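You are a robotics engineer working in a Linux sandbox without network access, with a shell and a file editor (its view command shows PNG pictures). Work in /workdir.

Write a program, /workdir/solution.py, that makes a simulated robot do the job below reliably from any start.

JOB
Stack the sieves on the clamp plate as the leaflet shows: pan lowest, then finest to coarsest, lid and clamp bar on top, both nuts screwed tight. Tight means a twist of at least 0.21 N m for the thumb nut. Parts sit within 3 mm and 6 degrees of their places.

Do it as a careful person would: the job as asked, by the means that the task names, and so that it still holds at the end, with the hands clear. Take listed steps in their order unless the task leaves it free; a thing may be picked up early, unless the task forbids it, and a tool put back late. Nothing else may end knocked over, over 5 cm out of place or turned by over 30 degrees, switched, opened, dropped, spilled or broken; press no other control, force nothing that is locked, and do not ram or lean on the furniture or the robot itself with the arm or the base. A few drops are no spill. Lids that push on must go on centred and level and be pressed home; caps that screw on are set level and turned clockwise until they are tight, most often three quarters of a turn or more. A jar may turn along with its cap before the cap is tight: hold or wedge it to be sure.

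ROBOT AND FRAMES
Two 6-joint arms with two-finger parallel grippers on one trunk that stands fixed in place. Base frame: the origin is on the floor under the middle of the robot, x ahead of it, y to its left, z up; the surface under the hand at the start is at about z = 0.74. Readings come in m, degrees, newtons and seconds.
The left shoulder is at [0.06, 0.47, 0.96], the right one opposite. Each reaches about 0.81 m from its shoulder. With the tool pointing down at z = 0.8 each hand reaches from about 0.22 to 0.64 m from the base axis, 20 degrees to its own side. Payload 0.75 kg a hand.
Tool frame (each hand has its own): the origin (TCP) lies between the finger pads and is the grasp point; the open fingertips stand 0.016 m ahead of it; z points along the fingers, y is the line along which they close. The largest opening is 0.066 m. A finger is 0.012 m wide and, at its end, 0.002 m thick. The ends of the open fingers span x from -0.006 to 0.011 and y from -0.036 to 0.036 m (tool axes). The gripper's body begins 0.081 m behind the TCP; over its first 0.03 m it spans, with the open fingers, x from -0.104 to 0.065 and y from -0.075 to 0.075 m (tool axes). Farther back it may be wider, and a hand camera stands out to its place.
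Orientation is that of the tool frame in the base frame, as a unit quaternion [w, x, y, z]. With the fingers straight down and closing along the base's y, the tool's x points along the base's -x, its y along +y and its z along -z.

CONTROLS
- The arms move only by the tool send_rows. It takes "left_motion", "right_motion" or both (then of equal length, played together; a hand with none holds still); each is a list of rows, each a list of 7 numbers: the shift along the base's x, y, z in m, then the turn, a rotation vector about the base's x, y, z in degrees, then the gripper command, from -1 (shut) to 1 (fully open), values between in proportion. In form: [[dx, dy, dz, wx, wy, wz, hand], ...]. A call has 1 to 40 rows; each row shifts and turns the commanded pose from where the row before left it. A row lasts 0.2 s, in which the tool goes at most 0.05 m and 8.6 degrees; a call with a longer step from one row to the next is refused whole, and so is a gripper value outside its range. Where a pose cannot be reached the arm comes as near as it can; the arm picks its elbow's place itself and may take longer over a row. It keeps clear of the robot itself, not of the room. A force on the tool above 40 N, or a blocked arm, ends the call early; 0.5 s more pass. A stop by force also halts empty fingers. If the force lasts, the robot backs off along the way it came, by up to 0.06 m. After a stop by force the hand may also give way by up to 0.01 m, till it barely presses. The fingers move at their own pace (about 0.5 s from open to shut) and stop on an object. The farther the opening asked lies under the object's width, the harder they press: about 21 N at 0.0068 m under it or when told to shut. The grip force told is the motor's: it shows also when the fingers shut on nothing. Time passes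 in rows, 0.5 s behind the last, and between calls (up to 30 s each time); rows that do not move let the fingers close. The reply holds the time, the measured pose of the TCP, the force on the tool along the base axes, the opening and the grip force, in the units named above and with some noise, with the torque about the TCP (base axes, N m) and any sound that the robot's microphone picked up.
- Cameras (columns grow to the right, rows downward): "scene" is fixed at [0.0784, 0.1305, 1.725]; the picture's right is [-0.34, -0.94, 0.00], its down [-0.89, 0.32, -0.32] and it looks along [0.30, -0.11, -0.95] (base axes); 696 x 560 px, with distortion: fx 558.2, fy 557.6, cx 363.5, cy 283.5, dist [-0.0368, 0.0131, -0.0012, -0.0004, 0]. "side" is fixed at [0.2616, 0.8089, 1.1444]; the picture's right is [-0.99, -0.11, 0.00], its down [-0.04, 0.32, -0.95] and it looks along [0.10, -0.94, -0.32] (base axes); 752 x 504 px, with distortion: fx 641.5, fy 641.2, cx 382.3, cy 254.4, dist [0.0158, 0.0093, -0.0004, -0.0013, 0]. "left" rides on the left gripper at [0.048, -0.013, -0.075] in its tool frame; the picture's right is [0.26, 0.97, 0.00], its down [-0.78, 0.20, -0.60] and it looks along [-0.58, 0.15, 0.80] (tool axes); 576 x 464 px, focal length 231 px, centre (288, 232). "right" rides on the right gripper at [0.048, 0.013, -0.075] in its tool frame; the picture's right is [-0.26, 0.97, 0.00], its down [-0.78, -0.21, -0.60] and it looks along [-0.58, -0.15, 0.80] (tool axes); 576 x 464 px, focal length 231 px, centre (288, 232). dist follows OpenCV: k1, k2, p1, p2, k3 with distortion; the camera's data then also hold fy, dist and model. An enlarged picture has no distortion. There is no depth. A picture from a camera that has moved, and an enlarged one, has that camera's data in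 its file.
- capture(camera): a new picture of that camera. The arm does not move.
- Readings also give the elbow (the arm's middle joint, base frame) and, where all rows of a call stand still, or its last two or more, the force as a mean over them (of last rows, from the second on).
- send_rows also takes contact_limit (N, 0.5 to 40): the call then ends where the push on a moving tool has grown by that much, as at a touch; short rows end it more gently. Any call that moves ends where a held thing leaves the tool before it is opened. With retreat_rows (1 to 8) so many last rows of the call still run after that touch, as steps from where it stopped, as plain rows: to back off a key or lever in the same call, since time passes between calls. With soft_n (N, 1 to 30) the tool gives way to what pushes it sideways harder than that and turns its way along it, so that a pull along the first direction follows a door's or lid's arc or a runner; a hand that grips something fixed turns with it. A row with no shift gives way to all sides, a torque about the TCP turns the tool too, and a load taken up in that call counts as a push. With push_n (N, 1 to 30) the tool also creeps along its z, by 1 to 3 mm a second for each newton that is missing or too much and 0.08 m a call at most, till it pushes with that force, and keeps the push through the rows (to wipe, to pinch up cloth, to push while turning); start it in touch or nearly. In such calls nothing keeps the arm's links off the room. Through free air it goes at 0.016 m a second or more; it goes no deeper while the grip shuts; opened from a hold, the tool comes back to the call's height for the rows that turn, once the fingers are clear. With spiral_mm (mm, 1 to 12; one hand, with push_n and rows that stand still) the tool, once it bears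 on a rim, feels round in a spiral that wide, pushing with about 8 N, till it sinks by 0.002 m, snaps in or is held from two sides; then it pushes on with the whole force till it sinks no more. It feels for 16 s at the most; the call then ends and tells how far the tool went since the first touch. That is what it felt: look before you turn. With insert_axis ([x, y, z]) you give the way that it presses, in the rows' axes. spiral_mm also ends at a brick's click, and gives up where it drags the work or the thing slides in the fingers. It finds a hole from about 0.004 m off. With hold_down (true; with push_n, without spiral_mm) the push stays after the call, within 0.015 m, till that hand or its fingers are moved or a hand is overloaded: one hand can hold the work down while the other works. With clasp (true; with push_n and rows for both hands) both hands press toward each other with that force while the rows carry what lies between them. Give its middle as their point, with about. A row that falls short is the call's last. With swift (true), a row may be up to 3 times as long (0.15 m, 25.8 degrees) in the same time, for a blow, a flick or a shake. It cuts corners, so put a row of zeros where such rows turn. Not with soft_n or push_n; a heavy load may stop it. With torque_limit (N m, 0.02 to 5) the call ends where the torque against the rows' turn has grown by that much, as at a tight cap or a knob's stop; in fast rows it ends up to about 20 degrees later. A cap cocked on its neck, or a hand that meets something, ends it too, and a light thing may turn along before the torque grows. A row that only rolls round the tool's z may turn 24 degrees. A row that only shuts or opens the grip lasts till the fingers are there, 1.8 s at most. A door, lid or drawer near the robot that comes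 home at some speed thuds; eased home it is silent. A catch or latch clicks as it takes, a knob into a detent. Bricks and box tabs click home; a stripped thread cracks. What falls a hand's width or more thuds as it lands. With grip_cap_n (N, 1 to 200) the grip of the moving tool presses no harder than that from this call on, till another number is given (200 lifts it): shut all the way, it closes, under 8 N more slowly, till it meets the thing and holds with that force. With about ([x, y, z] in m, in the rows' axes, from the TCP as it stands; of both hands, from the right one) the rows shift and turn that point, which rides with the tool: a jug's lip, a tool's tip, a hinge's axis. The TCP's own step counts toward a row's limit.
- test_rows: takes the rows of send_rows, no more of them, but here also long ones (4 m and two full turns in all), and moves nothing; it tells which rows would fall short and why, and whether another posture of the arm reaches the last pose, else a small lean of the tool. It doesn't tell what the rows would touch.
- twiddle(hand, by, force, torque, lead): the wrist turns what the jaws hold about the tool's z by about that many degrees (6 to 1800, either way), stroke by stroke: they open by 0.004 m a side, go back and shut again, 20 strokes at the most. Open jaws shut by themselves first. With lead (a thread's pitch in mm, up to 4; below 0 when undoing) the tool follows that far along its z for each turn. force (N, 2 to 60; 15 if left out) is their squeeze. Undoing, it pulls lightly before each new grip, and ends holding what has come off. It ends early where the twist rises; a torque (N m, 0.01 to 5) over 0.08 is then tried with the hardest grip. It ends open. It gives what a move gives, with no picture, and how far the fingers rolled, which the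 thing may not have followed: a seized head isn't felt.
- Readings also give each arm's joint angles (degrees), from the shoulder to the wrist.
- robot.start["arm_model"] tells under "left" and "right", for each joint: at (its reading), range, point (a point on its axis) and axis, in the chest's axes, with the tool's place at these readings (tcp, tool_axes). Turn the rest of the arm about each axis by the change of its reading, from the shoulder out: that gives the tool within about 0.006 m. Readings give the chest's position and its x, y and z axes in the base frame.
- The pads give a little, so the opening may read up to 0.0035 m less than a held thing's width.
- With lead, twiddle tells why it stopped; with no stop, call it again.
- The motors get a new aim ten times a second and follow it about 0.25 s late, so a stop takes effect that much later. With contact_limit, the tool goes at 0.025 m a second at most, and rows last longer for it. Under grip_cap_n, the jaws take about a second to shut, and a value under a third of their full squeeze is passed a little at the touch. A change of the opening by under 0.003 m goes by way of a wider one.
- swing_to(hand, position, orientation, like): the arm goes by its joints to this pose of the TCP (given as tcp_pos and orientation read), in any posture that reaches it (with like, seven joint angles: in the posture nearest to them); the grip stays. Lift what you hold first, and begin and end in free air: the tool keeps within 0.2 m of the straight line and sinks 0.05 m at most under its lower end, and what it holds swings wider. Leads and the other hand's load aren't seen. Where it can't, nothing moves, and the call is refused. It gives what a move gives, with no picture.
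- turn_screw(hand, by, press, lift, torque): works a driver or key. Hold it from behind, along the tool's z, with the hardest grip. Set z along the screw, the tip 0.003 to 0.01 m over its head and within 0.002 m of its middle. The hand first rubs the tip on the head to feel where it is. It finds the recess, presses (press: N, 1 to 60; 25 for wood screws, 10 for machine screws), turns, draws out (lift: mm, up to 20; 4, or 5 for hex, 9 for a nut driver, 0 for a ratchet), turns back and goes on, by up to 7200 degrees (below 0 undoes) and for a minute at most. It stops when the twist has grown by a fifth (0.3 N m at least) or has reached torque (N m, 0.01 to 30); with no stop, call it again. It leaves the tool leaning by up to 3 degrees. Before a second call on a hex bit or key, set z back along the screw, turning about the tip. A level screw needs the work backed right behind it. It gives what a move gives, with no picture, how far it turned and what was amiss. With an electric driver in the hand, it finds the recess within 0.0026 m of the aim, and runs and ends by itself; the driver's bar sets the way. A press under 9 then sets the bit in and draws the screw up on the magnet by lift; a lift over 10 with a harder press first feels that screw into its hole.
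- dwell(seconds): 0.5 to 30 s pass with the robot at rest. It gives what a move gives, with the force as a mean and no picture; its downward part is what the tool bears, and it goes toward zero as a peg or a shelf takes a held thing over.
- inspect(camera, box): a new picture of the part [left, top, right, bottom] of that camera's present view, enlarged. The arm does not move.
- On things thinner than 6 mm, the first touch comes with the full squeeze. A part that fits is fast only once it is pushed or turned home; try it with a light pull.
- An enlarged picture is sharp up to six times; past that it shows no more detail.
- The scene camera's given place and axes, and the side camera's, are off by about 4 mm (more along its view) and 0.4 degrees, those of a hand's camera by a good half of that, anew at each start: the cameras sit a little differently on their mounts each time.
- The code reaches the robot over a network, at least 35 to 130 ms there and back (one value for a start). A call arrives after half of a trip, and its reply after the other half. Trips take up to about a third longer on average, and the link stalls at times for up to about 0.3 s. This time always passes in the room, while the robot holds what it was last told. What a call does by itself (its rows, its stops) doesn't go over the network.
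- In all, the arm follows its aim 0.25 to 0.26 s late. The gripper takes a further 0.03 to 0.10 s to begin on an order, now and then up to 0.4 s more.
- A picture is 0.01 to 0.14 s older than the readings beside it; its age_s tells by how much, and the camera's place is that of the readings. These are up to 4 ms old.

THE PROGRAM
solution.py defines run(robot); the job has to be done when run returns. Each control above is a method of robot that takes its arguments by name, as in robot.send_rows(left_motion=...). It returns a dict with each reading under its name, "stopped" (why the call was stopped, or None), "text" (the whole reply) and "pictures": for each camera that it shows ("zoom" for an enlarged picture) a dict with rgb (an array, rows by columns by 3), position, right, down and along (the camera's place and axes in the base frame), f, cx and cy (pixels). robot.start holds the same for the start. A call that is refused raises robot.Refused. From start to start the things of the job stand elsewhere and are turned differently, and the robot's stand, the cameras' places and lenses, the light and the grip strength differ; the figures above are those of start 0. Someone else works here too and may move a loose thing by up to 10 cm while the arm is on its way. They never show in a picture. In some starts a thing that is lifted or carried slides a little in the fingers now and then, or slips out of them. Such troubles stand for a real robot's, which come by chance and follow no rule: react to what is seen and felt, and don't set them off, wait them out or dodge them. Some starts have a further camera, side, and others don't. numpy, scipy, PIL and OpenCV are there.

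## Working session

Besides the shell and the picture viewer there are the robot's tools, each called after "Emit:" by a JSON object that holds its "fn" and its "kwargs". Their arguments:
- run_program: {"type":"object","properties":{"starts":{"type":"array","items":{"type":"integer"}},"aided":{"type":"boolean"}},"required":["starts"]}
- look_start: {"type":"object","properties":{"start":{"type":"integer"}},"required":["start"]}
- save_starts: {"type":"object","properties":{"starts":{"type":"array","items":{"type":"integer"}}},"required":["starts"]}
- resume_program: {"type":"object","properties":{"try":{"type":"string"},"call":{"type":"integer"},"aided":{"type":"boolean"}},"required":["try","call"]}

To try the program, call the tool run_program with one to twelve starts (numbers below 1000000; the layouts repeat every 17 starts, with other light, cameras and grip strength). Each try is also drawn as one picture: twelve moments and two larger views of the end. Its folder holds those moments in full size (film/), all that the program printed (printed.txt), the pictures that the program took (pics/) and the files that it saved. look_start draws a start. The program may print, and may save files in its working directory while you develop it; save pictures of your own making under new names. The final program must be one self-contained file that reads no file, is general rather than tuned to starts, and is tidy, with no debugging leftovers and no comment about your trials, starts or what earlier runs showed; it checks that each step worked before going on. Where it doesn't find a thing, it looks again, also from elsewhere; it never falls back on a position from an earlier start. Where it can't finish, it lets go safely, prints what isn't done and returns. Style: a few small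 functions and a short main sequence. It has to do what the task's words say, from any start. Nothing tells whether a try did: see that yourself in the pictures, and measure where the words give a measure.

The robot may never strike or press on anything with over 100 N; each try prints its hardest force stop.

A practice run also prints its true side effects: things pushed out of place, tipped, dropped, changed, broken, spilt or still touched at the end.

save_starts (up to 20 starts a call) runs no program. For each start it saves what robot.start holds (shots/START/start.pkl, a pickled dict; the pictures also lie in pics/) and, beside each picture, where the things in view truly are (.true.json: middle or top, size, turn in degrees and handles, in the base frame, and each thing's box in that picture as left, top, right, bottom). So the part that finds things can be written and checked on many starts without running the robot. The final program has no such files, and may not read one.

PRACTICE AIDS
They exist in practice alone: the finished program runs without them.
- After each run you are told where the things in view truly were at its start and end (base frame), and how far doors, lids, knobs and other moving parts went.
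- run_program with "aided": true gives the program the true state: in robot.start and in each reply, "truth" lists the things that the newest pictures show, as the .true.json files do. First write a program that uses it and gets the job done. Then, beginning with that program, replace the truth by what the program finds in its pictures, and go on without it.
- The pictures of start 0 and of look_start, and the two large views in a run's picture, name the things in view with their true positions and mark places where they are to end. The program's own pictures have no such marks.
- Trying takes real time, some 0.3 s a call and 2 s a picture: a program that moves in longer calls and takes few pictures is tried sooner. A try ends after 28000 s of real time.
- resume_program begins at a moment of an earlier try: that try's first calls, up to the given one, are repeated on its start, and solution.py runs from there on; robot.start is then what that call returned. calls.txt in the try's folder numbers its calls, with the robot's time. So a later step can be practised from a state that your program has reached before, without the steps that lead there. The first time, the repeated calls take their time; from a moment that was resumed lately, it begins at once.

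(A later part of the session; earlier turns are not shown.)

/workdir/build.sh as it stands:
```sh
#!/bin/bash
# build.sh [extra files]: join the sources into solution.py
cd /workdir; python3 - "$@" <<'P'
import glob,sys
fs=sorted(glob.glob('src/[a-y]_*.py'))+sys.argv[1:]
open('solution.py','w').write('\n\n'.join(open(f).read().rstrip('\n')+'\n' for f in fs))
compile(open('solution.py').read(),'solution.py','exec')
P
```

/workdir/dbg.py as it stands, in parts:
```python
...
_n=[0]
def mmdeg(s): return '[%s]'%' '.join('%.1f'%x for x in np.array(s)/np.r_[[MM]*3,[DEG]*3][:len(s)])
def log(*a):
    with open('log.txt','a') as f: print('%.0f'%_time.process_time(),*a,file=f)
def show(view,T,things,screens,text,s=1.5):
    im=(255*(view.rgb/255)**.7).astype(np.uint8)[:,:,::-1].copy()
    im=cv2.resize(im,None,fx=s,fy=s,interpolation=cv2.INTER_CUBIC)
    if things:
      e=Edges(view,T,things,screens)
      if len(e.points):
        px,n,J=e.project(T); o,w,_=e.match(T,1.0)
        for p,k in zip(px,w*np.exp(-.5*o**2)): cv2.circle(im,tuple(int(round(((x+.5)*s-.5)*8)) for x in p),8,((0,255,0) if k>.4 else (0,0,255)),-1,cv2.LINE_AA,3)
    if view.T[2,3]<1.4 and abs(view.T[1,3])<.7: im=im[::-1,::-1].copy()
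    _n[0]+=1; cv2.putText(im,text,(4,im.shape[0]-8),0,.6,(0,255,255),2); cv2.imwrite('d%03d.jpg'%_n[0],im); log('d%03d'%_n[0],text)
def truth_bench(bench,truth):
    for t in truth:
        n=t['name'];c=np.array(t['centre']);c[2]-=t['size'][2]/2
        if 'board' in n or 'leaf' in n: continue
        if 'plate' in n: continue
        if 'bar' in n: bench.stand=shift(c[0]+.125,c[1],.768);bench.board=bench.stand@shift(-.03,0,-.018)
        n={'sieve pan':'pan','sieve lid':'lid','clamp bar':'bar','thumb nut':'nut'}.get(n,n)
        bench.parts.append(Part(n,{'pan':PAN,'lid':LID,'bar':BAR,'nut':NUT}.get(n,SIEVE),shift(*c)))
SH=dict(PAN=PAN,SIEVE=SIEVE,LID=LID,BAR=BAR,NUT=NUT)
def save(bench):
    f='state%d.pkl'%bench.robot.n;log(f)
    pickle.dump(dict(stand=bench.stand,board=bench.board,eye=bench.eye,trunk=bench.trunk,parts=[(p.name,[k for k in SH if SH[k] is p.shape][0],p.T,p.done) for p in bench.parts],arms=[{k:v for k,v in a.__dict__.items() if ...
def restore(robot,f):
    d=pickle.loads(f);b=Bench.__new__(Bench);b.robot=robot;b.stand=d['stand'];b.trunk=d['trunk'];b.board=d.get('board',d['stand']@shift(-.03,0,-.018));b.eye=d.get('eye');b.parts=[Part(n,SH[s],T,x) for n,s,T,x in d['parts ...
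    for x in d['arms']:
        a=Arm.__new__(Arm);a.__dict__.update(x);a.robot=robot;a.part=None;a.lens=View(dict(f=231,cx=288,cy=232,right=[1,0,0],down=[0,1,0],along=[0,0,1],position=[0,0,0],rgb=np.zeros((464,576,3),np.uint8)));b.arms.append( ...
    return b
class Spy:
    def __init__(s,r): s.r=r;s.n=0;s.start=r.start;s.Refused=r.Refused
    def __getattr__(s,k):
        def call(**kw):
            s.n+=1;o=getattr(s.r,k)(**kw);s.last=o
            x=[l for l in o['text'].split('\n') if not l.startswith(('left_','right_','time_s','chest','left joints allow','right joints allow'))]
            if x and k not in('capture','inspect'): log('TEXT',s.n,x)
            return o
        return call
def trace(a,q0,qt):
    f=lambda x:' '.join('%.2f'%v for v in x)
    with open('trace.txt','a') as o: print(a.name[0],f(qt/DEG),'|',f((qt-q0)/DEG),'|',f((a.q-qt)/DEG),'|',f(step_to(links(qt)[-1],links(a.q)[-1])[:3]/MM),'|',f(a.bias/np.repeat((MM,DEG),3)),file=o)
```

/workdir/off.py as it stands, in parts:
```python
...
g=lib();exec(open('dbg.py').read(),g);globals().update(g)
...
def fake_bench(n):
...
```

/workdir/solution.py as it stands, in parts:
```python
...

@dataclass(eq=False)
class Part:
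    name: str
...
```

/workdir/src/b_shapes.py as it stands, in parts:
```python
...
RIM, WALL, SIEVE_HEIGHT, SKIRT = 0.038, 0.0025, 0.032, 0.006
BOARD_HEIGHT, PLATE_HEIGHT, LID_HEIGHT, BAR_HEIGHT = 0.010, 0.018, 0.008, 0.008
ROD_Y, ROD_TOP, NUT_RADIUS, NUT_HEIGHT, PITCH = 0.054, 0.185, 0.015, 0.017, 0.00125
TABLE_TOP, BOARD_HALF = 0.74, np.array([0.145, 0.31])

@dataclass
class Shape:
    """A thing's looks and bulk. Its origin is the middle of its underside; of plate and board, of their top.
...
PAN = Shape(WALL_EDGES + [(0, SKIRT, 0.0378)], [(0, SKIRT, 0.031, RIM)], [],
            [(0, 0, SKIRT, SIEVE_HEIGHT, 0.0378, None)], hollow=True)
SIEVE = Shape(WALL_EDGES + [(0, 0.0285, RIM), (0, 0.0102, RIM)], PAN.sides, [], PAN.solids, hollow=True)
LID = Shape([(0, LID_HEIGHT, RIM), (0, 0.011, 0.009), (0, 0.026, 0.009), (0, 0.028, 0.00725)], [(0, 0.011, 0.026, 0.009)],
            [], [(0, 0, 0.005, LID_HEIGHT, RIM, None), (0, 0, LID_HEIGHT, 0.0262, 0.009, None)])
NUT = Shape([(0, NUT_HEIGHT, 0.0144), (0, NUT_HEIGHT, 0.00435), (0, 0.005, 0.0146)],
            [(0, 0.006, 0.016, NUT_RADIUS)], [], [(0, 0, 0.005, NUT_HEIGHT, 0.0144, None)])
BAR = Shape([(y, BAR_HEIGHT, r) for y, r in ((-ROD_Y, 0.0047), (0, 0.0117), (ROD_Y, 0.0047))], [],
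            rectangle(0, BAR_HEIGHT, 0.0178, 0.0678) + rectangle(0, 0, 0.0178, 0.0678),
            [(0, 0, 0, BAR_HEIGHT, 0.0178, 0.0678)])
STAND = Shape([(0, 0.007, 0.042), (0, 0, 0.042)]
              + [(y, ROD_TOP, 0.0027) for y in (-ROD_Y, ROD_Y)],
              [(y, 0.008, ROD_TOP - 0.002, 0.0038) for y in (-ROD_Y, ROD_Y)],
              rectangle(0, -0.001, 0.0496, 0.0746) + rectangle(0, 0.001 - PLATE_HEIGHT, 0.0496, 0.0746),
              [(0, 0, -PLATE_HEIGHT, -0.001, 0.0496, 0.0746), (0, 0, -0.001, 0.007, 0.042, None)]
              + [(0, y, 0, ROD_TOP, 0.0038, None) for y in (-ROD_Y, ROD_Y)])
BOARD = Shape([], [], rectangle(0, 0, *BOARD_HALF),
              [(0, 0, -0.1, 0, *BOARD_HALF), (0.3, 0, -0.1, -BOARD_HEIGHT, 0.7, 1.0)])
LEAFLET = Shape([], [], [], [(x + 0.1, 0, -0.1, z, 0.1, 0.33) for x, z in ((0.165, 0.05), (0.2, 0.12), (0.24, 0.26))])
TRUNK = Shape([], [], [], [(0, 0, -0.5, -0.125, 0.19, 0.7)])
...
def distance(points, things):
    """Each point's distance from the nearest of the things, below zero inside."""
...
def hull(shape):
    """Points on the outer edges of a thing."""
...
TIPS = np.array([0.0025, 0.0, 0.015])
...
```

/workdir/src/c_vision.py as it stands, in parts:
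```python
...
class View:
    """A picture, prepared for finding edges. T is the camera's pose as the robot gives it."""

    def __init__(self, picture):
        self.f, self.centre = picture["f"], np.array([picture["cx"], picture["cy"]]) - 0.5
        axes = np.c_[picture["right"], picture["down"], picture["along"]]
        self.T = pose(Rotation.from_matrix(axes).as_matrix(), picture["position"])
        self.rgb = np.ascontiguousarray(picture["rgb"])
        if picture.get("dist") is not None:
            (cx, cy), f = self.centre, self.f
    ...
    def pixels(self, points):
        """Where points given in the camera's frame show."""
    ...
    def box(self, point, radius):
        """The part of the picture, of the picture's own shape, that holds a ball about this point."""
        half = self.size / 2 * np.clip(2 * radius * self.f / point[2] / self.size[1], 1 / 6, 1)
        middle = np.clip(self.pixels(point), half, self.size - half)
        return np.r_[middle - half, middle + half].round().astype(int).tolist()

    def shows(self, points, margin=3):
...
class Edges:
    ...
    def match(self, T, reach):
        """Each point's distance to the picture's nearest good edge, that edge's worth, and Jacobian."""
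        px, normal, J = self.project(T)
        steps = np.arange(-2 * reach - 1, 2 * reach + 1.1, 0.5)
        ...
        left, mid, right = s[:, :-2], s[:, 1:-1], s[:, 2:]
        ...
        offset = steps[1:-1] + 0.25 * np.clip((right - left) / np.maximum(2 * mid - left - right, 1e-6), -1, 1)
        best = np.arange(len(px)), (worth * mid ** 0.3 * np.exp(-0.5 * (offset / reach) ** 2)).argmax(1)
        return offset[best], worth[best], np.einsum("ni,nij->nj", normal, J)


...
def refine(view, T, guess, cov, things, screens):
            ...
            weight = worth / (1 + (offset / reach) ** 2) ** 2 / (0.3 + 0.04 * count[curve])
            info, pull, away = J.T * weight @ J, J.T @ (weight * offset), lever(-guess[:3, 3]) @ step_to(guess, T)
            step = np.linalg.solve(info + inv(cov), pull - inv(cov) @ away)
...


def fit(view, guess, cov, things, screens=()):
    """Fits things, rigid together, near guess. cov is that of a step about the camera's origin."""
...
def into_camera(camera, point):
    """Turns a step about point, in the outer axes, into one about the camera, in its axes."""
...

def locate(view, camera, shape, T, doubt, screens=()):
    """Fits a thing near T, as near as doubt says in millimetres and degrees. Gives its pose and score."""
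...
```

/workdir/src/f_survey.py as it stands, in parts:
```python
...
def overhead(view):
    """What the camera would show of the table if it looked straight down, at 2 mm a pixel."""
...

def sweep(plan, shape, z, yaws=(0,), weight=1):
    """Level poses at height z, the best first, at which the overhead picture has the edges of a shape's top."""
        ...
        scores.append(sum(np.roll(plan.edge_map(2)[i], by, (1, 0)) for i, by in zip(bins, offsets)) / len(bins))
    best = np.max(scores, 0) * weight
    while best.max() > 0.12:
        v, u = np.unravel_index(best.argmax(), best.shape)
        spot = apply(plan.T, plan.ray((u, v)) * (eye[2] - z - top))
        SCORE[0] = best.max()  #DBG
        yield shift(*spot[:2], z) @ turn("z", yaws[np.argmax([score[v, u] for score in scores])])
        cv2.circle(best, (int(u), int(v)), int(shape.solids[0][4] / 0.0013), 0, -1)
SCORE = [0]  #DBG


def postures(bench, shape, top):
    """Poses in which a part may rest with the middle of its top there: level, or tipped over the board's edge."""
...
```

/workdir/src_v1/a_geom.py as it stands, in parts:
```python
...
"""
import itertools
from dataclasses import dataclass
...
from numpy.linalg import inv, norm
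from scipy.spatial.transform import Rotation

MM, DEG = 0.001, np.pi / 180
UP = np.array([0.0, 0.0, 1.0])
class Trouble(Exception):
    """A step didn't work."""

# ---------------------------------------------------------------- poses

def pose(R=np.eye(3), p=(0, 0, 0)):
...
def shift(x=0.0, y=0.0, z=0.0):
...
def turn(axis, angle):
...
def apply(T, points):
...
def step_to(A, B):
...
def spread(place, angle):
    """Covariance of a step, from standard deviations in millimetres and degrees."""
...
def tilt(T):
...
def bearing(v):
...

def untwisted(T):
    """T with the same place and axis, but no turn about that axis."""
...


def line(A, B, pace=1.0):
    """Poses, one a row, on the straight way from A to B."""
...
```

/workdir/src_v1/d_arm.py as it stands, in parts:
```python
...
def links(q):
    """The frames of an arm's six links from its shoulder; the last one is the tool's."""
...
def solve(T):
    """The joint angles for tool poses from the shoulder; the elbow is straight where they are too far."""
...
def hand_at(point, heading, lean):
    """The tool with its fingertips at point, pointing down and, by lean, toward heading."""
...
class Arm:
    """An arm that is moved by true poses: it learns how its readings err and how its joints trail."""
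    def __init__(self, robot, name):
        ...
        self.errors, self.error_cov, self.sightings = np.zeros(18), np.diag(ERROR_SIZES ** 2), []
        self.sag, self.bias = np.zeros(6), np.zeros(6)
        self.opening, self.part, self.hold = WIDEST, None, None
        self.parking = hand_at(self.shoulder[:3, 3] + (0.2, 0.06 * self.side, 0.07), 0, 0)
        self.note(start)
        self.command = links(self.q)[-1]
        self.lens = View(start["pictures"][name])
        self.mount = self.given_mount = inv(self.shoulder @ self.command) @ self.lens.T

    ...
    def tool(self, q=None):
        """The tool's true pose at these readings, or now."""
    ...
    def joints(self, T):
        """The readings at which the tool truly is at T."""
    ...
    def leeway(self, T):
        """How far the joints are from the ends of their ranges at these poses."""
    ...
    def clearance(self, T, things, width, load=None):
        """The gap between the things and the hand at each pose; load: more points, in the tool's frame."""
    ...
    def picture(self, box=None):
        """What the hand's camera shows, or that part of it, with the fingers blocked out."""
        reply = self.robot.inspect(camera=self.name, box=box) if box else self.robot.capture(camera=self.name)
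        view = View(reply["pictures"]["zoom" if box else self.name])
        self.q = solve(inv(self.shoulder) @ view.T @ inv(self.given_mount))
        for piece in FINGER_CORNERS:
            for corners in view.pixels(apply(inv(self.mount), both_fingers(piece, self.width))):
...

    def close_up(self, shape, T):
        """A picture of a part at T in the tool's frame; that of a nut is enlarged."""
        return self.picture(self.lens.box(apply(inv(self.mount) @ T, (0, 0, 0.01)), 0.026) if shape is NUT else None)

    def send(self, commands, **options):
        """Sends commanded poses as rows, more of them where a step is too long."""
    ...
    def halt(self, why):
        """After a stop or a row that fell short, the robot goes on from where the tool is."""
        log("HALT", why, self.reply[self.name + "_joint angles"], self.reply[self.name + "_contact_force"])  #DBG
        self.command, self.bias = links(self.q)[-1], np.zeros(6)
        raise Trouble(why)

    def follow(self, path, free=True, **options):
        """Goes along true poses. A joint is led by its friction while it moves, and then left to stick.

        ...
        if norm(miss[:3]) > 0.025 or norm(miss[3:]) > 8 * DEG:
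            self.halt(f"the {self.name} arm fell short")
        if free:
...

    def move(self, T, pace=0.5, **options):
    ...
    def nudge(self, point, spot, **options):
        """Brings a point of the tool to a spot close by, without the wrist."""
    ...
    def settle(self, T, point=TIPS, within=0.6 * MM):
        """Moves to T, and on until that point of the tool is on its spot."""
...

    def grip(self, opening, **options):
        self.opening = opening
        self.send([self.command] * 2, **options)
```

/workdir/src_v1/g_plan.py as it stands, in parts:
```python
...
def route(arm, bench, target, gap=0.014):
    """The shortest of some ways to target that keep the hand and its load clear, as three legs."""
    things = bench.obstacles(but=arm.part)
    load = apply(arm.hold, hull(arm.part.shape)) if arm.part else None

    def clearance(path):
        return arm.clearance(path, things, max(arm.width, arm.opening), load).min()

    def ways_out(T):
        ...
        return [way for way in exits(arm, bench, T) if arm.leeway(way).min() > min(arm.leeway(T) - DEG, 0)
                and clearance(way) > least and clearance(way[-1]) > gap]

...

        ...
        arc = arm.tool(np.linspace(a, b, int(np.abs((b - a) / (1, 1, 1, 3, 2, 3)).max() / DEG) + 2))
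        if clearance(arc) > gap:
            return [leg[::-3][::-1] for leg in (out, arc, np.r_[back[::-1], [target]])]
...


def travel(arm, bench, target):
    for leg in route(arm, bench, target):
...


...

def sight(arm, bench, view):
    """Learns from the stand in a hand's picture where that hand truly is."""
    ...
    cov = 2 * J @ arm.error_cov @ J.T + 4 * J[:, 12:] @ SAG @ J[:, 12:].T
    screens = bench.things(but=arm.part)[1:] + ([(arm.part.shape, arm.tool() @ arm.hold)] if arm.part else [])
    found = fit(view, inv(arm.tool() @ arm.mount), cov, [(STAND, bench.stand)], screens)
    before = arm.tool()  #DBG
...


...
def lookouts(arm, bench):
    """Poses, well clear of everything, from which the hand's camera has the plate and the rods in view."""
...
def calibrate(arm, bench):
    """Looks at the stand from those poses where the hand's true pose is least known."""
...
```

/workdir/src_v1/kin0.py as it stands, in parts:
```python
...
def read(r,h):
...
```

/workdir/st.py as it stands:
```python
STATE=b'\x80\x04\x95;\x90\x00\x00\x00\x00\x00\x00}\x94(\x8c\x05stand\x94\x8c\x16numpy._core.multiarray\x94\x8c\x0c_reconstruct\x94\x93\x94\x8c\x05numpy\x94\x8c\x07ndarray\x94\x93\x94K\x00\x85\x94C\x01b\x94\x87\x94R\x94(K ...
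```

```bash
cd /workdir && python3 - <<'E'
p='src/c_vision.py';s=open(p).read()
s=s[:s.index('def locate(')]+'''def locate(view, shape, T, doubt, screens=()):
    """Fits a thing near T, as near as doubt says in millimetres and degrees. Gives its score and pose."""
    sizes, screens = spread(*doubt), [(screen, inv(T) @ place) for screen, place in screens]
    sizes[5, 5] *= 1 if shape.lines else 1e-4
    J = into_camera(view.T, apply(T, hull(shape).mean(0))) @ np.kron(np.eye(2), T[:3, :3])
    found = fit(view, inv(view.T) @ T, J @ sizes @ J.T, [(shape, np.eye(4))], screens)
    show(view, found.T, [(shape, np.eye(4))], screens, f"locate {found.score:.2f} {mmdeg(step_to(T, view.T @ found.T))}")  #DBG
    return found.score, view.T @ found.T


def photograph(robot, camera, box=None):
    """What a camera shows, or that part of it enlarged."""
    reply = robot.inspect(camera=camera, box=box) if box else robot.capture(camera=camera)
    return View(reply["pictures"]["zoom" if box else camera])
'''
s=s.replace('''        half = self.size / 2 * np.clip(2 * radius''','''        point = apply(inv(self.T), point)
        half = self.size / 2 * np.clip(2 * radius''')
s=s.replace("T is the camera's pose as the robot gives it.","T is the camera's pose.")
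open(p,'w').write(s)

p='src/a_geom.py';s=open(p).read()
s=s.replace('''# ---------------------------------------------------------------- poses
''','''def best(options):
    """The option whose first entry, its merit, is the highest."""
    return max(options, key=lambda option: option[0])


# ---------------------------------------------------------------- poses
''')
i=s.index('def untwisted');j=s.index('def line(')
s=s[:i]+'''def level(T, z):
    return shift(*T[:2, 3], z) @ turn("z", bearing(T[:, 0]))


'''+s[j:]
open(p,'w').write(s)
p='src/c_vision.py';s=open(p).read()
s=s.replace("best = np.arange(len(px))","nearest = np.arange(len(px))").replace("offset[best], worth[best]","offset[nearest], worth[nearest]")
open(p,'w').write(s)

p='src/b_shapes.py';s=open(p).read()
s=s.replace('''(0.3, 0, -0.1, -BOARD_HEIGHT, 0.7, 1.0)])''','''(0.3, 0, -0.1, -BOARD_HEIGHT, 0.7, 1.0)])
BAR_RESTS = Shape([], [], [], [(-0.095, y, 0, 0.009, 0.022, 0.004) for y in (-0.031, 0.031)])''')
open(p,'w').write(s)

p='src/d_arm.py';s=open(p).read()
s=s.replace('''        reply = self.robot.inspect(camera=self.name, box=box) if box else self.robot.capture(camera=self.name)
        view = View(reply["pictures"]["zoom" if box else self.name])
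        self.q = solve(inv(self.shoulder) @ view.T @ inv(self.given_mount))
''','''        view = photograph(self.robot, self.name, box)
        self.q = solve(inv(self.shoulder) @ view.T @ inv(self.given_mount))
        view.T = self.tool() @ self.mount
''')
s=s.replace('''        """A picture of a part at T in the tool's frame; that of a nut is enlarged."""
        return self.picture(self.lens.box(apply(inv(self.mount) @ T, (0, 0, 0.01)), 0.026) if shape is NUT else None)
''','''        """A picture of a part at T; that of a nut is enlarged."""
        self.lens.T = self.tool() @ self.mount
        return self.picture(self.lens.box(apply(T, (0, 0, 0.01)), 0.03) if shape is NUT else None)
''')
s=s.replace('''        self.command, self.bias = links(self.q)[-1], np.zeros(6)
        raise''','''        self.command = links(self.q)[-1]
        raise''')
s=s.replace('''            self.halt(f"the {self.name} arm fell short")''','''            self.bias = np.zeros(6)
            self.halt(f"the {self.name} arm fell short")''')
s=s.replace('''    def grip(self, opening, **options):
        self.opening = opening
        self.send([self.command] * 2, **options)''','''    def grip(self, opening, force=200):
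        self.opening = opening
        self.send([self.command] * 2, grip_cap_n=force)

    def holds(self):
        return self.opening == 0 and self.width > 0.6 * MM''')
open(p,'w').write(s)

p='src/f_survey.py';s=open(p).read()
s=s.replace("        SCORE[0] = best.max()  #DBG\n","").replace("SCORE = [0]  #DBG\n","").replace(", weight=1","").replace(" * weight","")
s=s.replace("best = np.max","peaks = np.max").replace("best.max()","peaks.max()").replace("best.argmax(), best.shape","peaks.argmax(), peaks.shape").replace("cv2.circle(best","cv2.circle(peaks")
s+='''

def band_colours(view, T):
    """How well the wall of a hollow part at T suits each sieve's coloured band, and the plain pan."""
    angle, z = (a.ravel() for a in np.meshgrid(np.arange(0, 360, 3) * DEG, np.linspace(0.013, 0.026, 6)))
    outward = np.c_[np.cos(angle), np.sin(angle), 0 * z]
    T = inv(view.T) @ T
    points = apply(T, RIM * outward + np.outer(z, UP))
    facing = (points * (outward @ T[:3, :3].T)).sum(1) < -0.05 * norm(points, axis=1)
    u, v = view.pixels(points[facing & view.shows(points)]).round().astype(int).T
    if len(u) < 20:
        return {}
    sample = view.rgb[::4, ::4].reshape(-1, 3) + 1.0
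    white = np.median(sample / sample.mean(1, keepdims=True), 0)
    hue, saturation, _ = cv2.cvtColor(np.float32([view.rgb[v, u] / white]), cv2.COLOR_RGB2HSV)[0].T
    shares = {name: np.mean((saturation > 0.35) & (abs((hue - middle + 180) % 360 - 180) < width))
              for name, (middle, width) in BAND_HUES.items()}
    log("band", len(u), np.round(list(shares.values()), 2), np.median((hue[saturation > 0.35] + 60) % 360 - 60) if (saturation > 0.35).any() else None)  #DBG
    return {"pan": 0.2 - max(shares.values()), **shares}


def recognise(bench, view, shapes, top):
    """The first of the shapes that fits with its top on the ray through that of this pose, and where."""
    for shape in shapes:
        ray = (top - view.T)[:3, 3]
        lower = pose(p=ray / ray[2] * (shape.solids[0][3] - shapes[0].solids[0][3])) @ top
        score, T = best(locate(view, shape, T, (4, 5), bench.built()) for T in postures(bench, shape, lower))
        if score > 0.48:
            return [(shape, T, band_colours(view, T) if shape.hollow else {})]
    return []


def match(parts, sightings):
    """Gives the parts the places seen, by shape, by colour and by where they last were."""
    worth = np.zeros((len(parts), len(sightings)))
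    for (i, part), (j, (shape, T, colours)) in itertools.product(enumerate(parts), enumerate(sightings)):
        if shape is part.shape or shape.hollow and part.shape.hollow:
            stayed = part.T is not None and norm((part.T - T)[:3, 3]) < 0.02
            worth[i, j] = 0.1 + 0.15 * stayed + colours.get(part.name, 0) - 0.3 * max(colours.values(), default=0)
    for i, j in zip(*linear_sum_assignment(np.maximum(worth, 0), maximize=True)):
        if worth[i, j] > 0:
            parts[i].T = sightings[j][1]


def spot_parts(bench, take, parts):
    """Looks for these parts with a camera; take gives its picture, or a box of it enlarged."""
    view, sightings = take(), []
    plan = overhead(view)
    known = [(LEAFLET, bench.board)] + bench.things(*parts)
    for shapes, yaws in (((SIEVE, PAN, LID), [0]), ((BAR,), np.arange(0, 180, 5) * DEG), ((NUT,), [0])):
        missing, spare = sum(part.shape in shapes for part in parts), 3
        for T in sweep(plan, shapes[0], bench.board[2, 3], yaws):
            if not missing or not spare:
                break
            taken = distance(T[:3, 3] + 0.007 * UP, known + [seen[:2] for seen in sightings]) < 0.012
            if not taken and view.shows(apply(inv(view.T), [T[:3, 3]]))[0]:
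                top = T @ shift(z=shapes[0].solids[0][3])
                seen = recognise(bench, take(view.box(top[:3, 3], 0.08)), shapes, top)
                sightings, missing, spare = sightings + seen, missing - len(seen), spare - (not seen)
    match(parts, sightings)
    log("spotted", [(part.name, part.T is not None and part.T[:3, 3].round(3).tolist()) for part in parts])  #DBG


def find_stand(bench):
    """Finds plate and board. The plate's known height also tells how high the scene camera truly is."""
    view, z = bench.picture(), TABLE_TOP + BOARD_HEIGHT + PLATE_HEIGHT
    plan = overhead(view)
    for T in itertools.islice(sweep(plan, STAND, z, np.arange(-88, 90, 4) * DEG), 5):
        load = [(shape, T @ inv(bench.stand) @ place) for shape, place in bench.built()[1:]]
        score, T = locate(bench.picture(view.box(apply(T, (0, 0, 0.06)), 0.14)), STAND, T, ((5, 5, 8), (0.4, 0.4, 3)), load)
        if score > 0.45:
            break
    else:
        raise Trouble("the scene camera doesn't show the clamp plate")
    if bench.board is None:
        boards = sweep(plan, BOARD, T[2, 3] - PLATE_HEIGHT, np.arange(-15, 16) * DEG)
        bench.board = level(next((B for B in boards if norm((B - T)[:2, 3]) < 0.14), T), z - PLATE_HEIGHT)
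        bench.camera_error, bench.stand = z - T[2, 3], level(T, z)
    bench.move_stand(T)


def survey(bench):
    """With the arms out of the way, looks where the stand and the loose parts are."""
    find_stand(bench)
    spot_parts(bench, bench.picture, [part for part in bench.parts if not part.placed])
'''
open(p,'w').write(s)
p='src/a_geom.py';s=open(p).read()
s=s.replace("from scipy.spatial","from scipy.optimize import linear_sum_assignment\nfrom scipy.spatial");open(p,'w').write(s)
p='src/b_shapes.py';s=open(p).read()
s=s.replace("@dataclass\nclass Shape","@dataclass(eq=False)\nclass Shape");open(p,'w').write(s)

p='src/g_plan.py';s=open(p).read()
s=s.replace("bench.obstacles(but=arm.part)","bench.obstacles(arm.part)").replace("bench.things(but=arm.part)","bench.things(arm.part)")
s=s.replace('''    def clearance(path):
        return arm.clearance(path, things, max(arm.width, arm.opening), load).min()
''','''    def clearance(path, *more):
        return arm.clearance(path, things + list(more), max(arm.width, arm.opening), load).min()
''')
s=s.replace('''    things = bench.obstacles(arm.part)
''','''    things, clutter = bench.obstacles(arm.part), (BOARD, shift(z=SIEVE_HEIGHT) @ bench.board)
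''')
s=s.replace("clearance(way[-1]) > gap","clearance(way[-1], clutter) > gap").replace("clearance(arc) > gap","clearance(arc, clutter) > gap")
i=s.index('def travel');j=s.index('def sight')
s=s[:i]+'''def go(arm, bench, target):
    for leg in route(arm, bench, target):
        if (np.abs(step_to(arm.tool(), leg[-1])) > np.repeat((4 * MM, 2 * DEG), 3)).any():
            arm.follow(leg)


def park(bench, but=None):
    """Takes the hands out of each other's way and out of the scene camera's view."""
    for arm in bench.arms:
        if arm is not but and norm((arm.tool() - arm.parking)[:3, 3]) > 0.05:
            go(arm, bench, arm.parking)


def travel(arm, bench, target):
    park(bench, but=arm)
    go(arm, bench, target)


'''+s[j:]
s=s.replace("found = fit(view, inv(arm.tool() @ arm.mount),","found = fit(view, inv(view.T),")
s+='''

def search(bench, part):
    """Looks with the hands' cameras, from several places, for a part that the scene camera didn't show."""
    for arm in bench.arms:
        for T in [arm.parking, *lookouts(arm, bench)[::15]]:
            travel(arm, bench, T)
            spot_parts(bench, arm.picture, [other for other in bench.parts if other.T is None])
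            if part.T is not None:
                return
    raise Trouble(f"the {part.name} can't be found")
'''
open(p,'w').write(s)
E
cat > src/e_bench.py <<'E'
# ---------------------------------------------------------------- the bench

# The sieves from the lowest up, with the hue of the band that the leaflet shows on each, and its spread.
BAND_HUES = {"finest sieve": (224, 18), "fine sieve": (138, 25), "medium sieve": (47, 14),
             "coarse sieve": (21, 11), "coarsest sieve": (356, 14)}
NUT_ENTRY, NUT_SEAT = 0.0034, 0.174


@dataclass(eq=False)
class Part:
    """A loose part: its seat on the stand, how deep it sinks into that, and its pose, if that is known."""
    name: str
    shape: Shape
    seat: np.ndarray
    depth: float
    T: np.ndarray = None
    placed: bool = False


def kit():
    """The parts in the order in which they go on."""
    stack = [("pan", PAN), *((name, SIEVE) for name in BAND_HUES), ("lid", LID)]
    return ([Part(*part, shift(z=0.001 + i * (SIEVE_HEIGHT - SKIRT)), SKIRT) for i, part in enumerate(stack)]
            + [Part("clamp bar", BAR, shift(z=NUT_SEAT - BAR_HEIGHT), ROD_TOP - NUT_SEAT + BAR_HEIGHT)]
            + [Part(name, NUT, shift(0, y, ROD_TOP - NUT_ENTRY), NUT_ENTRY)
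               for name, y in (("left nut", ROD_Y), ("right nut", -ROD_Y))])


class Bench:
    """What is known of the room: the board, the stand (the plate with its rods) and the parts."""

    def __init__(self, robot):
        self.robot, self.arms, self.parts = robot, [Arm(robot, "left"), Arm(robot, "right")], kit()
        self.trunk, self.board, self.stand, self.camera_error = pose(p=robot.start["chest position"]), None, None, 0

    def picture(self, box=None):
        view = photograph(self.robot, "scene", box)
        view.T[2, 3] += self.camera_error
        return view

    def built(self):
        return self.things(*(part for part in self.parts if not part.placed))

    def things(self, *but):
        return [(STAND, self.stand)] + [(p.shape, p.T) for p in self.parts if p.T is not None and p not in but]

    def obstacles(self, *but):
        return [(TRUNK, self.trunk)] + [(shape, self.board) for shape in (BOARD, BAR_RESTS, LEAFLET)] + self.things(*but)

    def move_stand(self, T):
        """Takes note if the stand, with all that is on it, has clearly moved to T."""
        change = level(T, self.stand[2, 3]) @ inv(self.stand)
        corners = apply(self.stand, hull(STAND))
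        log("stand moved", norm(apply(change, corners) - corners, axis=1).max() / MM)  #DBG
        if norm(apply(change, corners) - corners, axis=1).max() > 2 * MM:
            self.stand = change @ self.stand
            for part in self.parts:
                part.T = change @ part.T if part.placed else part.T
E
cat > src/h_handle.py <<'E'
# ---------------------------------------------------------------- choosing how to take hold

HOVER = 0.026


@dataclass
class Grasp:
    """The tool's pose in a part's frame, and the opening to come and go with."""
    T: np.ndarray
    opening: float


def grasps(shape):
    """Sieves are wider than the hand opens and are pinched by their wall; the lid is taken by its knob."""
    for lean in np.arange(10, 61, 5) * DEG:
        if shape.hollow:
            for y in (RIM - WALL / 2, WALL / 2 - RIM):
                yield Grasp(hand_at((0.005 * np.tan(lean), y, SIEVE_HEIGHT - 0.0105 * np.cos(lean)), 0, lean), 0.016)
        else:
            z, width = (0.018, 0.018) if shape is LID else (0.003, 0.036) if shape is BAR else (0.011, 2 * NUT_RADIUS)
            yield Grasp(turn("z", np.pi / 2) @ hand_at((0.002 * np.sin(lean), 0, z), 0, lean), width + 0.015)


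def present_grasp(arm):
    return Grasp(inv(arm.hold), next(grasps(arm.part.shape)).opening)


def stances(arm, bench, part, T, grasp):
    """The tool's poses round the part at T, and the room that the joints and the hand have at each: 1 is ample."""
    poses = T @ turn("z", np.arange(0, 360, 180 if part.shape is BAR else 5) * DEG) @ grasp.T
    room = np.minimum(arm.leeway(poses), arm.leeway(shift(z=HOVER) @ poses)) / (10 * DEG)
    for lift in (0.004, HOVER):
        gaps = arm.clearance(shift(z=lift) @ poses[room > 0], bench.obstacles(part), grasp.opening)
        room[room > 0] = np.minimum(room[room > 0], gaps / 0.008)
    return poses, np.minimum(room, 1)


def best_stance(arm, bench, part, T, grasp, like=None):
    """The merit of the easiest of these poses, which is below zero if there is none, and that pose."""
    poses, room = stances(arm, bench, part, T, grasp)
    q = arm.joints(poses)
    strain = np.abs(q) @ (0, 0, 0, 0.1, 0, 0.08) if like is None else 0.9 * np.tanh(norm(q - arm.joints(like), axis=1))
    return best(zip(np.where(room > 0.1, 1 + room - strain, -1), poses))


def stance(arm, bench, part, T, grasp, like=None):
    merit, T = best_stance(arm, bench, part, T, grasp, like)
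    if merit < 0:
        raise Trouble(f"the {arm.name} hand has no room with the {part.name}")
    return T


def best_grasp(bench, part, *places):
    """The merit of the arm and the grasp that serve best for the part at all these places, and those two."""
    return best((min(best_stance(arm, bench, part, T, grasp)[0] for T in places) - 0.3 * grasp.T[2, 2], arm, grasp)
                for arm in bench.arms for grasp in grasps(part.shape))


def free_spots(bench, part, near):
    """Places on the board with room for the part, the nearest to a point first."""
    things = [(BAR_RESTS, bench.board)] + bench.things(part)
    spots = [bench.board @ shift(x, y) for x in np.linspace(-0.11, 0.1, 12) for y in np.linspace(-0.26, 0.26, 27)]
    spots = [T for T in spots if distance(apply(T, hull(part.shape)), things).min() > 0.014]
    return sorted(spots, key=lambda T: norm(T[:3, 3] - near))


# ---------------------------------------------------------------- picking and placing

def look_at(arm, bench, part, doubt):
    view = arm.close_up(part.shape, part.T)
    score, part.T = locate(view, part.shape, part.T, doubt, bench.things(part))
    if score < 0.35:
        part.T, part.placed = None, False
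        raise Trouble(f"the {part.name} isn't where it was")
    return view


def check_band(bench, part, view):
    colours = band_colours(view, part.T)
    other = max(bench.parts, key=lambda other: colours.get(other.name, -1))
    if colours and other is not part:
        part.T, other.T = (None, other.T) if other.placed else (other.T, part.T)
        raise Trouble(f"this is the {other.name}, not the {part.name}")


def check_hold(arm):
    """Finds how the part lies in the fingers; it may have swung about the pads."""
    view = arm.close_up(arm.part.shape, arm.tool() @ arm.hold)
    for swing in (0, -20, 20, -40, 40) if arm.holds() else ():
        guess = arm.tool() @ pose(p=TIPS) @ turn("y", swing * DEG) @ pose(p=-TIPS) @ arm.hold
        score, T = locate(view, arm.part.shape, guess, (3, 5))
        if score > 0.4:
            arm.hold = inv(arm.tool()) @ T
            return view
    raise Trouble(f"the {arm.part.name} isn't in the fingers as it should be")


def pick(arm, bench, part, grasp):
    arm.opening = grasp.opening
    T = stance(arm, bench, part, part.T, grasp)
    travel(arm, bench, shift(z=0.05) @ T @ shift(z=-0.01))
    view = look_at(arm, bench, part, (6, 6))
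    if part.shape.hollow:
        check_band(bench, part, view)
    T = stance(arm, bench, part, part.T, grasp, like=T)
    arm.move(pose(p=HOVER * part.T[:3, 2]) @ T)
    look_at(arm, bench, part, (3, 3))
    T = stance(arm, bench, part, part.T, grasp, like=T)
    arm.settle(pose(p=0.7 * HOVER * part.T[:3, 2]) @ T, within=2 * MM)
    arm.settle(T, within=0.9 * MM)
    log("at grasp", mmdeg(step_to(T, arm.tool())))  #DBG
    arm.grip(0)
    log("shut", mmdeg(step_to(T, arm.tool())), arm.width, arm.reply[arm.name + "_finger_force"])  #DBG
    arm.part, arm.hold = part, inv(arm.tool()) @ part.T
    arm.move(shift(z=HOVER) @ T)
    check_hold(arm)


def lower(arm, spot, depth):
    """Lowers the held part gently; tells whether it has sunk into a seat of this depth."""
    for height in np.arange(depth - MM, -4.1 * MM, -3 * MM):
        arm.nudge(arm.hold[:3, 3], spot + height * UP, free=False)
        above = (arm.tool() @ arm.hold)[2, 3] - spot[2]
        log("down", round(height / MM), mmdeg((arm.tool() @ arm.hold)[:3, 3] - spot))  #DBG
        if above < MM or above - height > 6 * MM:
            break
    return above < 0.55 * depth


def release(arm):
    grasp, arm.part.T, arm.part = present_grasp(arm), arm.tool() @ arm.hold, None
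    arm.grip(grasp.opening)
    arm.move(shift(z=HOVER) @ arm.tool())


def set_down(arm, bench, spots):
    """Leaves the held part at the first of these spots that the arm reaches with it."""
    for spot in spots:
        merit, T = best_stance(arm, bench, arm.part, spot, present_grasp(arm))
        if merit > 0:
            travel(arm, bench, shift(z=HOVER) @ T)
            arm.move(shift(z=0.012) @ T)
            lower(arm, spot[:3, 3], 0.009)
            return release(arm)
    raise Trouble(f"there is no place to set the {arm.part.name} down")


def seat(arm, bench):
    """Brings the held part into its seat. Where it catches on the rim, tries again a little to the side."""
    part, T = arm.part, None
    for aside in [0, 0] + list(1.5 * MM * np.exp(1j * np.arange(5) * 0.8 * np.pi)):
        T = stance(arm, bench, part, bench.stand @ part.seat, present_grasp(arm), like=T)
        goal = T @ arm.hold
        travel(arm, bench, shift(z=part.depth + 0.016) @ T)
        part.T, view = goal, check_hold(arm)
        if not sight(arm, bench, arm.picture() if part.shape is NUT else view):
            raise Trouble("the clamp plate isn't where it was")
        spot = shift(aside.real, aside.imag) @ goal
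        arm.settle(shift(z=part.depth + 0.003) @ spot @ inv(arm.hold), arm.hold[:3, 3])
        log("above", mmdeg(step_to(spot, arm.tool() @ arm.hold)))  #DBG
        if lower(arm, spot[:3, 3], part.depth):
            return
        arm.move(shift(z=0.016) @ arm.tool())
    raise Trouble(f"the {part.name} doesn't go into its seat")


def fetch(bench, part):
    """Picks the part up so that it can be seated; if no hand can do both, one brings it nearer first."""
    if part.T is None:
        search(bench, part)
    goal = bench.stand @ part.seat
    merit, arm, grasp = best_grasp(bench, part, part.T, goal)
    log("==", part.name, round(merit, 2), arm.name, round(180 - tilt(grasp.T) / DEG))  #DBG
    if merit < 1.3:
        ways = [(min(best_grasp(bench, part, spot, T)[0] for T in (part.T, goal)), spot)
                for spot in free_spots(bench, part, bench.trunk[:3, 3])[:36:3]]
        better, spot = best(ways + [(merit + 0.2, None)])
        log("relay", better, spot)  #DBG
        if spot is not None and better > 0:
            _, arm, grasp = best_grasp(bench, part, part.T, spot)
            pick(arm, bench, part, grasp)
            set_down(arm, bench, free_spots(bench, part, spot[:3, 3]))
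            merit, arm, grasp = best_grasp(bench, part, part.T, goal)
    if merit < 0:
        raise Trouble(f"no hand can bring the {part.name} to its seat")
    pick(arm, bench, part, grasp)
    return arm


def place(bench, part):
    """Puts a part on the stand and sees that it sits there. A nut gets its first turn."""
    arm = fetch(bench, part)
    seat(arm, bench)
    if part.shape is NUT:
        start_thread(arm, bench)
    release(arm)
    look_at(arm, bench, part, (2, 3))
    off = (part.T - bench.stand @ part.seat)[:3, 3]
    log("left", mmdeg(off), round(tilt(part.T) / DEG, 1))  #DBG
    if norm(off[:2]) > 3.5 * MM or abs(off[2]) > 2.5 * MM or tilt(part.T) > (3.5 if part.shape.hollow else 6) * DEG:
        raise Trouble(f"the {part.name} doesn't sit properly")
    part.placed = True
E
cat > src/i_nuts.py <<'E'
# ---------------------------------------------------------------- the nuts

TWISTS = (0.22, 0.27, 0.31, 0.35)  # The first of these is tight; the others add a margin where the grip allows it.
LIGHT_GRIP, NUT_OPENING = 6, 0.042


def widest_stroke(arm, bench, nut, grasp):
    """The tool's poses in the nut's frame, 5 degrees apart, in the widest easy clockwise stroke round it."""
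    T = level(bench.stand @ nut.seat, bench.stand[2, 3] + NUT_SEAT + 0.002)
    poses, room = stances(arm, bench, nut, T, grasp)
    order = np.roll(np.arange(len(room)), -room.argmin())[::-1]
    runs = [list(run) for ample, run in itertools.groupby(order, lambda i: room[i] > 0.3) if ample]
    stroke = poses[max(runs, key=len, default=[])]
    while len(stroke) > 27 or len(stroke) > 16 and arm.leeway(stroke[[0, -1]]).min() < 14 * DEG:
        stroke = stroke[1:] if arm.leeway(stroke[0]) < arm.leeway(stroke[-1]) else stroke[:-1]
    return pose(p=-T[:3, 3]) @ stroke


def start_thread(arm, bench):
    """Turns the nut that the hand has set on its rod as far as the arm easily can, pressing lightly."""
    T = level(arm.tool() @ arm.hold, (bench.stand @ arm.part.seat)[2, 3] - 2 * MM)
    path = T @ turn("z", -np.arange(5, 95, 5) * DEG) @ inv(arm.hold)
    easy = (arm.leeway(path) > 6 * DEG) & (arm.clearance(path, bench.obstacles(arm.part), NUT_OPENING) > 0)
    log("start thread", np.cumprod(easy).sum() * 5)  #DBG
    arm.follow(path[:max(np.cumprod(easy).sum(), 1)], free=False)


def reach_nut(bench, nut):
    """Brings the open hand that turns this nut best round it. Gives that arm and its stroke."""
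    strokes = [(arm, widest_stroke(arm, bench, nut, grasp)) for arm in bench.arms for grasp in grasps(NUT)]
    _, arm, stroke = best((len(s) and len(s) - 40 * s[0, 2, 2], arm, s) for arm, s in strokes)
    log("stroke", arm.name, len(stroke), len(stroke) and 180 - tilt(stroke[0]) / DEG)  #DBG
    if len(stroke) < 4:
        raise Trouble(f"no hand has room to turn the {nut.name}")
    arm.opening = NUT_OPENING
    travel(arm, bench, pose(p=nut.T[:3, 3] + HOVER * UP) @ stroke[len(stroke) // 2])
    sight(arm, bench, arm.picture())
    look_at(arm, bench, nut, (3, 2))
    arm.settle(pose(p=nut.T[:3, 3]) @ stroke[len(stroke) // 2], within=2 * MM)
    return arm, stroke


def nut_gap(arm, bench, nut):
    """How far the nut is above its place on the level bar."""
    look_at(arm, bench, nut, (2, 2))
    log("gap", mmdeg(nut.T[:3, 3] - apply(bench.stand, (0, nut.seat[1, 3], NUT_SEAT))))  #DBG
    return nut.T[2, 3] - bench.stand[2, 3] - NUT_SEAT


def turn_nut(arm, nut, stroke, force, twist):
    """One stroke: back round the nut, grip, turn and let go. Tells whether the nut withstood the twist."""
    path = pose(p=nut.T[:3, 3]) @ stroke
    here = norm(path[:, :3, :3] - arm.tool()[:3, :3], axis=(1, 2)).argmin()
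    arm.follow(path[:here + 1:3][::-1])
    arm.grip(0, force)
    if not arm.holds():
        nut.placed = False
        raise Trouble(f"the {nut.name} isn't between the fingers")
    try:
        arm.follow(path[1:], free=False, torque_limit=twist)
        return False
    except Trouble as stop:
        if not any(word in str(stop) for word in ("torque", "left the tool")):
            raise
        return "torque" in str(stop)
    finally:
        arm.grip(NUT_OPENING)


def run_down(bench, nut):
    """Spins a nut down till it meets the level bar, and no farther: alone it would tip the bar."""
    arm, stroke = reach_nut(bench, nut)
    lead = PITCH * (len(stroke) - 1) / 72
    for _ in range(14):
        gap = nut_gap(arm, bench, nut)
        if gap < 0.3 * MM:
            return
        for _ in range(int(np.clip(0.8 * gap / lead, 1, 1.7 * MM / lead))):
            turn_nut(arm, nut, stroke, LIGHT_GRIP, TWISTS[0])
            nut.T = shift(z=-lead) @ nut.T
    raise Trouble(f"the {nut.name} doesn't run down its rod")


def tighten(bench, nut):
    """Turns a nut in short, firm strokes against ever higher twists."""
    arm, stroke = reach_nut(bench, nut)
    stroke = stroke[max(len(stroke) // 2 - 6, 0):][:12]
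    for twist in TWISTS:
        log("twist", twist)  #DBG
        if not any(turn_nut(arm, nut, stroke, 200, twist) for _ in range(20 if twist == TWISTS[0] else 3)):
            break
    if abs(nut_gap(arm, bench, nut)) > 3 * MM or twist == TWISTS[0]:
        raise Trouble(f"the {nut.name} isn't tight on the bar")
E
cat > src/j_main.py <<'E'
# ---------------------------------------------------------------- the job

def get_ready(bench):
    """Clears the scene camera's view, finds the things and learns where the hands truly are."""
    if bench.board is None:
        for arm in bench.arms:
            arm.move(arm.parking, pace=1.5)
        survey(bench)
    for arm in bench.arms:
        calibrate(arm, bench)


def clear_hands(bench):
    """Sets down what a hand still holds, and takes both hands away."""
    for arm in bench.arms:
        if arm.part and arm.holds():
            set_down(arm, bench, free_spots(bench, arm.part, arm.tool()[:3, 3]))
        elif arm.part:
            arm.part = None
    park(bench)


def attempt(bench, step, *args):
    """Does a step; where it goes wrong, clears the hands, looks at everything anew and tries again."""
    for tries in range(6):
        try:
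            if tries and bench.board is not None:
                clear_hands(bench)
                survey(bench)
            return step(bench, *args)
        except (Trouble, bench.robot.Refused) as trouble:
            print("Setback:", trouble)
            log("TROUBLE", trouble, tb())  #DBG
    raise Trouble("too many setbacks")


def put_on(bench, part):
    if not part.placed:
        place(bench, part)
    if part.shape is NUT:
        run_down(bench, part)


def run(robot):
    robot = Spy(robot)  #DBG
    bench = Bench(robot)
    bench = resumed(robot, bench)  #DBG
    steps = [("finding the kit", get_ready)]
    steps += [(f"putting on the {part.name}", put_on, part) for part in bench.parts]
    steps += [(f"tightening the {nut.name}", tighten, nut) for nut in reversed(bench.parts) if nut.shape is NUT]
    steps = steps[-bench.__dict__.get("left", 99):]  #DBG
    try:
        while steps:
            save(bench, len(steps), steps[0][0])  #DBG
            attempt(bench, *steps[0][1:])
            steps.pop(0)
    except Trouble:
        print("Not done:", ", ".join(step[0] for step in steps))
    with contextlib.suppress(Trouble):
        if bench.board is not None:
            attempt(bench, clear_hands)
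    final(bench)  #DBG
E
sed -i 's/^import itertools/import contextlib\nimport itertools/' src/a_geom.py
python3 - <<'E'
s=open('dbg.py').read()
i=s.index('def truth_bench');j=s.index('class Spy')
s=s[:i]+'''def truth_bench(bench,truth):
    nuts=['left nut','right nut']
    for t in truth:
        n=t['name'];c=np.array(t['centre']);c[2]-=t['size'][2]/2
        if 'board' in n or 'leaf' in n or 'plate' in n: continue
        if 'bar' in n: bench.stand=shift(c[0]+.125,c[1],.768);bench.board=bench.stand@shift(-.03,0,-.018)
        n={'sieve pan':'pan','sieve lid':'lid'}.get(n,n)
        if 'nut' in n: n=nuts.pop()
        [p for p in bench.parts if p.name==n][0].T=shift(*c)
def tb():
    import traceback,sys
    return '>'.join(f.name for f in traceback.extract_tb(sys.exc_info()[2]))
def save(bench,left,what):
    f='state%d.pkl'%bench.robot.n;log('#####',f,what,'t=',getattr(bench.robot,'__dict__').get('last',{}).get('time_s'),_time.strftime('%H:%M:%S'))
    pickle.dump(dict(n=bench.robot.n,left=left,stand=bench.stand,board=bench.board,camera_error=bench.camera_error,trunk=bench.trunk,parts=[(p.T,p.placed) for p in bench.parts],arms=[{k:v for k,v in a.__dict__.items() if k not in('robot','part','lens','reply')} for a in bench.arms]),open(f,'wb'))
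def resumed(robot,b):
    if 'STATE' not in globals(): return b
    d=pickle.loads(STATE);robot.n=d['n']
    for k in ('left','stand','board','camera_error','trunk'): setattr(b,k,d[k])
    for p,(T,x) in zip(b.parts,d['parts']): p.T,p.placed=T,x
    for a,x in zip(b.arms,d['arms']): a.__dict__.update(x)
    return b
def final(bench):
    save(bench,0,'end')
    if bench.stand is not None:
        for c in ('scene','side'):
            try: v=photograph(bench.robot,c);cv2.imwrite('end_%s.jpg'%c,photograph(bench.robot,c,v.box(apply(bench.stand,(0,0,.1)),.13)).rgb[:,:,::-1])
            except bench.robot.Refused: pass
'''+s[j:]
s=s.replace("s.r=r;s.n=0;s.start=r.start;s.Refused=r.Refused","""
        s.r=r;s.n=0;s.start=dict(r.start);s.Refused=r.Refused
        if 'STATE' in globals():
            p=dict(f=231,cx=288,cy=232,right=[1,0,0],down=[0,1,0],along=[0,0,1],position=[0,0,0],rgb=np.zeros((464,576,3),np.uint8))
            s.start.update({'pictures':dict(left=p,right=p),'chest position':[0,0,.96],'arm_model':{k:dict(point=[0,[.06,y,0]]) for k,y in(('left',.47),('right',-.47))}})""")
s=s.replace("def show(view,T,things,screens,text,s=1.5):","def show(view,T,things,screens,text,s=1.3):").replace("cv2.imwrite('d%03d.jpg'%_n[0],im)","cv2.imwrite('d%03d.jpg'%_n[0],im,[1,80])")
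open('dbg.py','w').write(s)
E
./build.sh dbg.py; cat > a15.py <<'E'
from off import *
g['log']=lambda*a:0
for n in range(17):
    b=fake_bench(n);o=[];t0=time.time()
    for p in b.parts:
        goal=b.stand@p.seat;m,arm,gr=best_grasp(b,p,p.T,goal);s='%s%d:%.2f'%(arm.name[0],round(180-tilt(gr.T)/DEG),m)
        if m<1.3:
            w,spot=best([(min(best_grasp(b,p,spot,T)[0] for T in (p.T,goal)),spot) for spot in free_spots(b,p,b.trunk[:3,3])[:36:3]]);s+='(relay %.2f %s)'%(w,spot[:2,3])
        p.T=goal;p.placed=True
        if p.shape is NUT:
            st=[(arm,widest_stroke(arm,b,p,gr)) for arm in b.arms for gr in grasps(NUT)]
            _,arm,k=best((len(s) and len(s)-40*s[0,2,2],arm,s) for arm,s in st);s+='[%s %d %d]'%(arm.name[0],round(180-tilt(k[0])/DEG),len(k)*5-5)
        o.append(s)
    print(n,*o,'%.0fs'%(time.time()-t0))
E
python3 a15.py
```

```text
0 r45:1.98 r40:1.99 r30:2.03 l35:2.00 r15:2.29 l30:2.15 l35:2.02 r25:1.80 r30:1.98[l 35 95] r10:2.14[r 20 130] 3s
1 r45:1.98 r40:1.99 r30:2.03 r10:2.28 r15:2.29 l30:2.20 l35:2.01 r25:1.80 r30:2.01[l 35 95] r10:2.18[r 15 125] 2s
2 r45:2.03 r40:1.99 l40:2.13 l15:2.12 r25:2.26 l25:2.26 l25:2.14 l30:1.74 r40:1.48[l 35 130] r20:2.02[r 35 120] 2s
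3 l45:1.97 r40:2.00 r35:2.14 l30:2.02 r30:2.02 l35:2.23 l35:2.09 l45:1.50 l25:2.11[l 35 90] r30:2.03[r 40 95] 2s
4 l45:1.96 r40:2.00 r35:1.99 l30:2.02 r35:2.24 l30:2.21 l35:2.05 l45:1.49 l30:2.21[l 35 90] r30:2.03[r 40 95] 2s
5 r45:1.98 r40:1.97 r30:2.02 l35:2.00 r15:2.28 l30:2.20 l35:2.07 r25:1.80 r30:2.10[l 35 95] r10:2.18[r 20 130] 3s
6 r45:2.02 r40:2.00 r30:2.03 l40:1.97 r20:2.26 l40:2.04 l45:1.96 r40:1.60 r35:1.79[l 40 70] r20:2.12[r 35 115] 2s
7 l45:1.95 r40:1.99 r35:2.02 l30:2.03 r30:2.23 l30:2.24 l35:2.02 l45:1.49 l35:2.22[l 35 90] r30:2.02[r 40 95] 1s
8 r45:2.01 r40:2.00 r35:1.99 l30:2.03 r30:2.04 l30:2.18 l35:2.02 l45:1.49 r50:1.93[l 35 90] r30:2.24[r 40 95] 2s
9 r45:1.98 r40:1.99 r30:2.01 l35:2.00 r15:2.28 l30:2.19 l35:2.02 r25:1.80 r30:2.12[l 35 95] r10:2.22[r 20 130] 2s
10 r45:1.98 r40:1.99 r30:2.02 l35:2.00 r15:2.28 l30:2.15 l35:2.02 r25:1.80 r30:2.00[l 40 105] r10:2.17[r 20 130] 2s
11 r45:1.97 r40:1.99 r30:2.02 l35:2.00 r15:2.29 l30:2.18 l35:2.01 r25:1.80 r30:2.02[l 40 105] r10:2.14[r 20 130] 2s
12 r45:1.97 r40:1.99 r25:2.01 r45:1.93 r10:2.29 r50:1.25(relay 2.17 [ 0.44 -0.02]) l10:-0.70(relay 2.29 [ 0.4 -0. ]) r15:1.89 r20:2.08[r 35 110] r10:2.29[r 10 130] 10s
13 r45:1.98 r40:2.01 r30:2.03 r45:1.99 r10:2.24 l55:1.89 l55:1.88 r25:1.79 r30:1.95[r 40 90] r15:2.13[r 25 130] 2s
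14 r45:1.97 r40:2.06 r35:2.00 l30:2.04 l30:2.25 l30:2.08 l35:2.03 l45:1.50 r50:1.92[l 35 90] r30:2.25[r 40 95] 1s
15 r45:2.00 r40:2.00 l40:2.13 l15:2.12 r20:2.06 l20:2.25 l25:2.20 l30:1.74 r40:1.96[l 35 130] r20:2.19[r 35 120] 2s
16 l45:1.96 r40:2.00 l40:2.13 l15:2.12 r20:2.25 l25:2.26 l25:2.21 l30:1.74 l15:2.14[l 35 130] r20:2.07[r 35 120] 2s
```

```bash
cd /workdir && ./build.sh dbg.py
```

```text
(no output)
```

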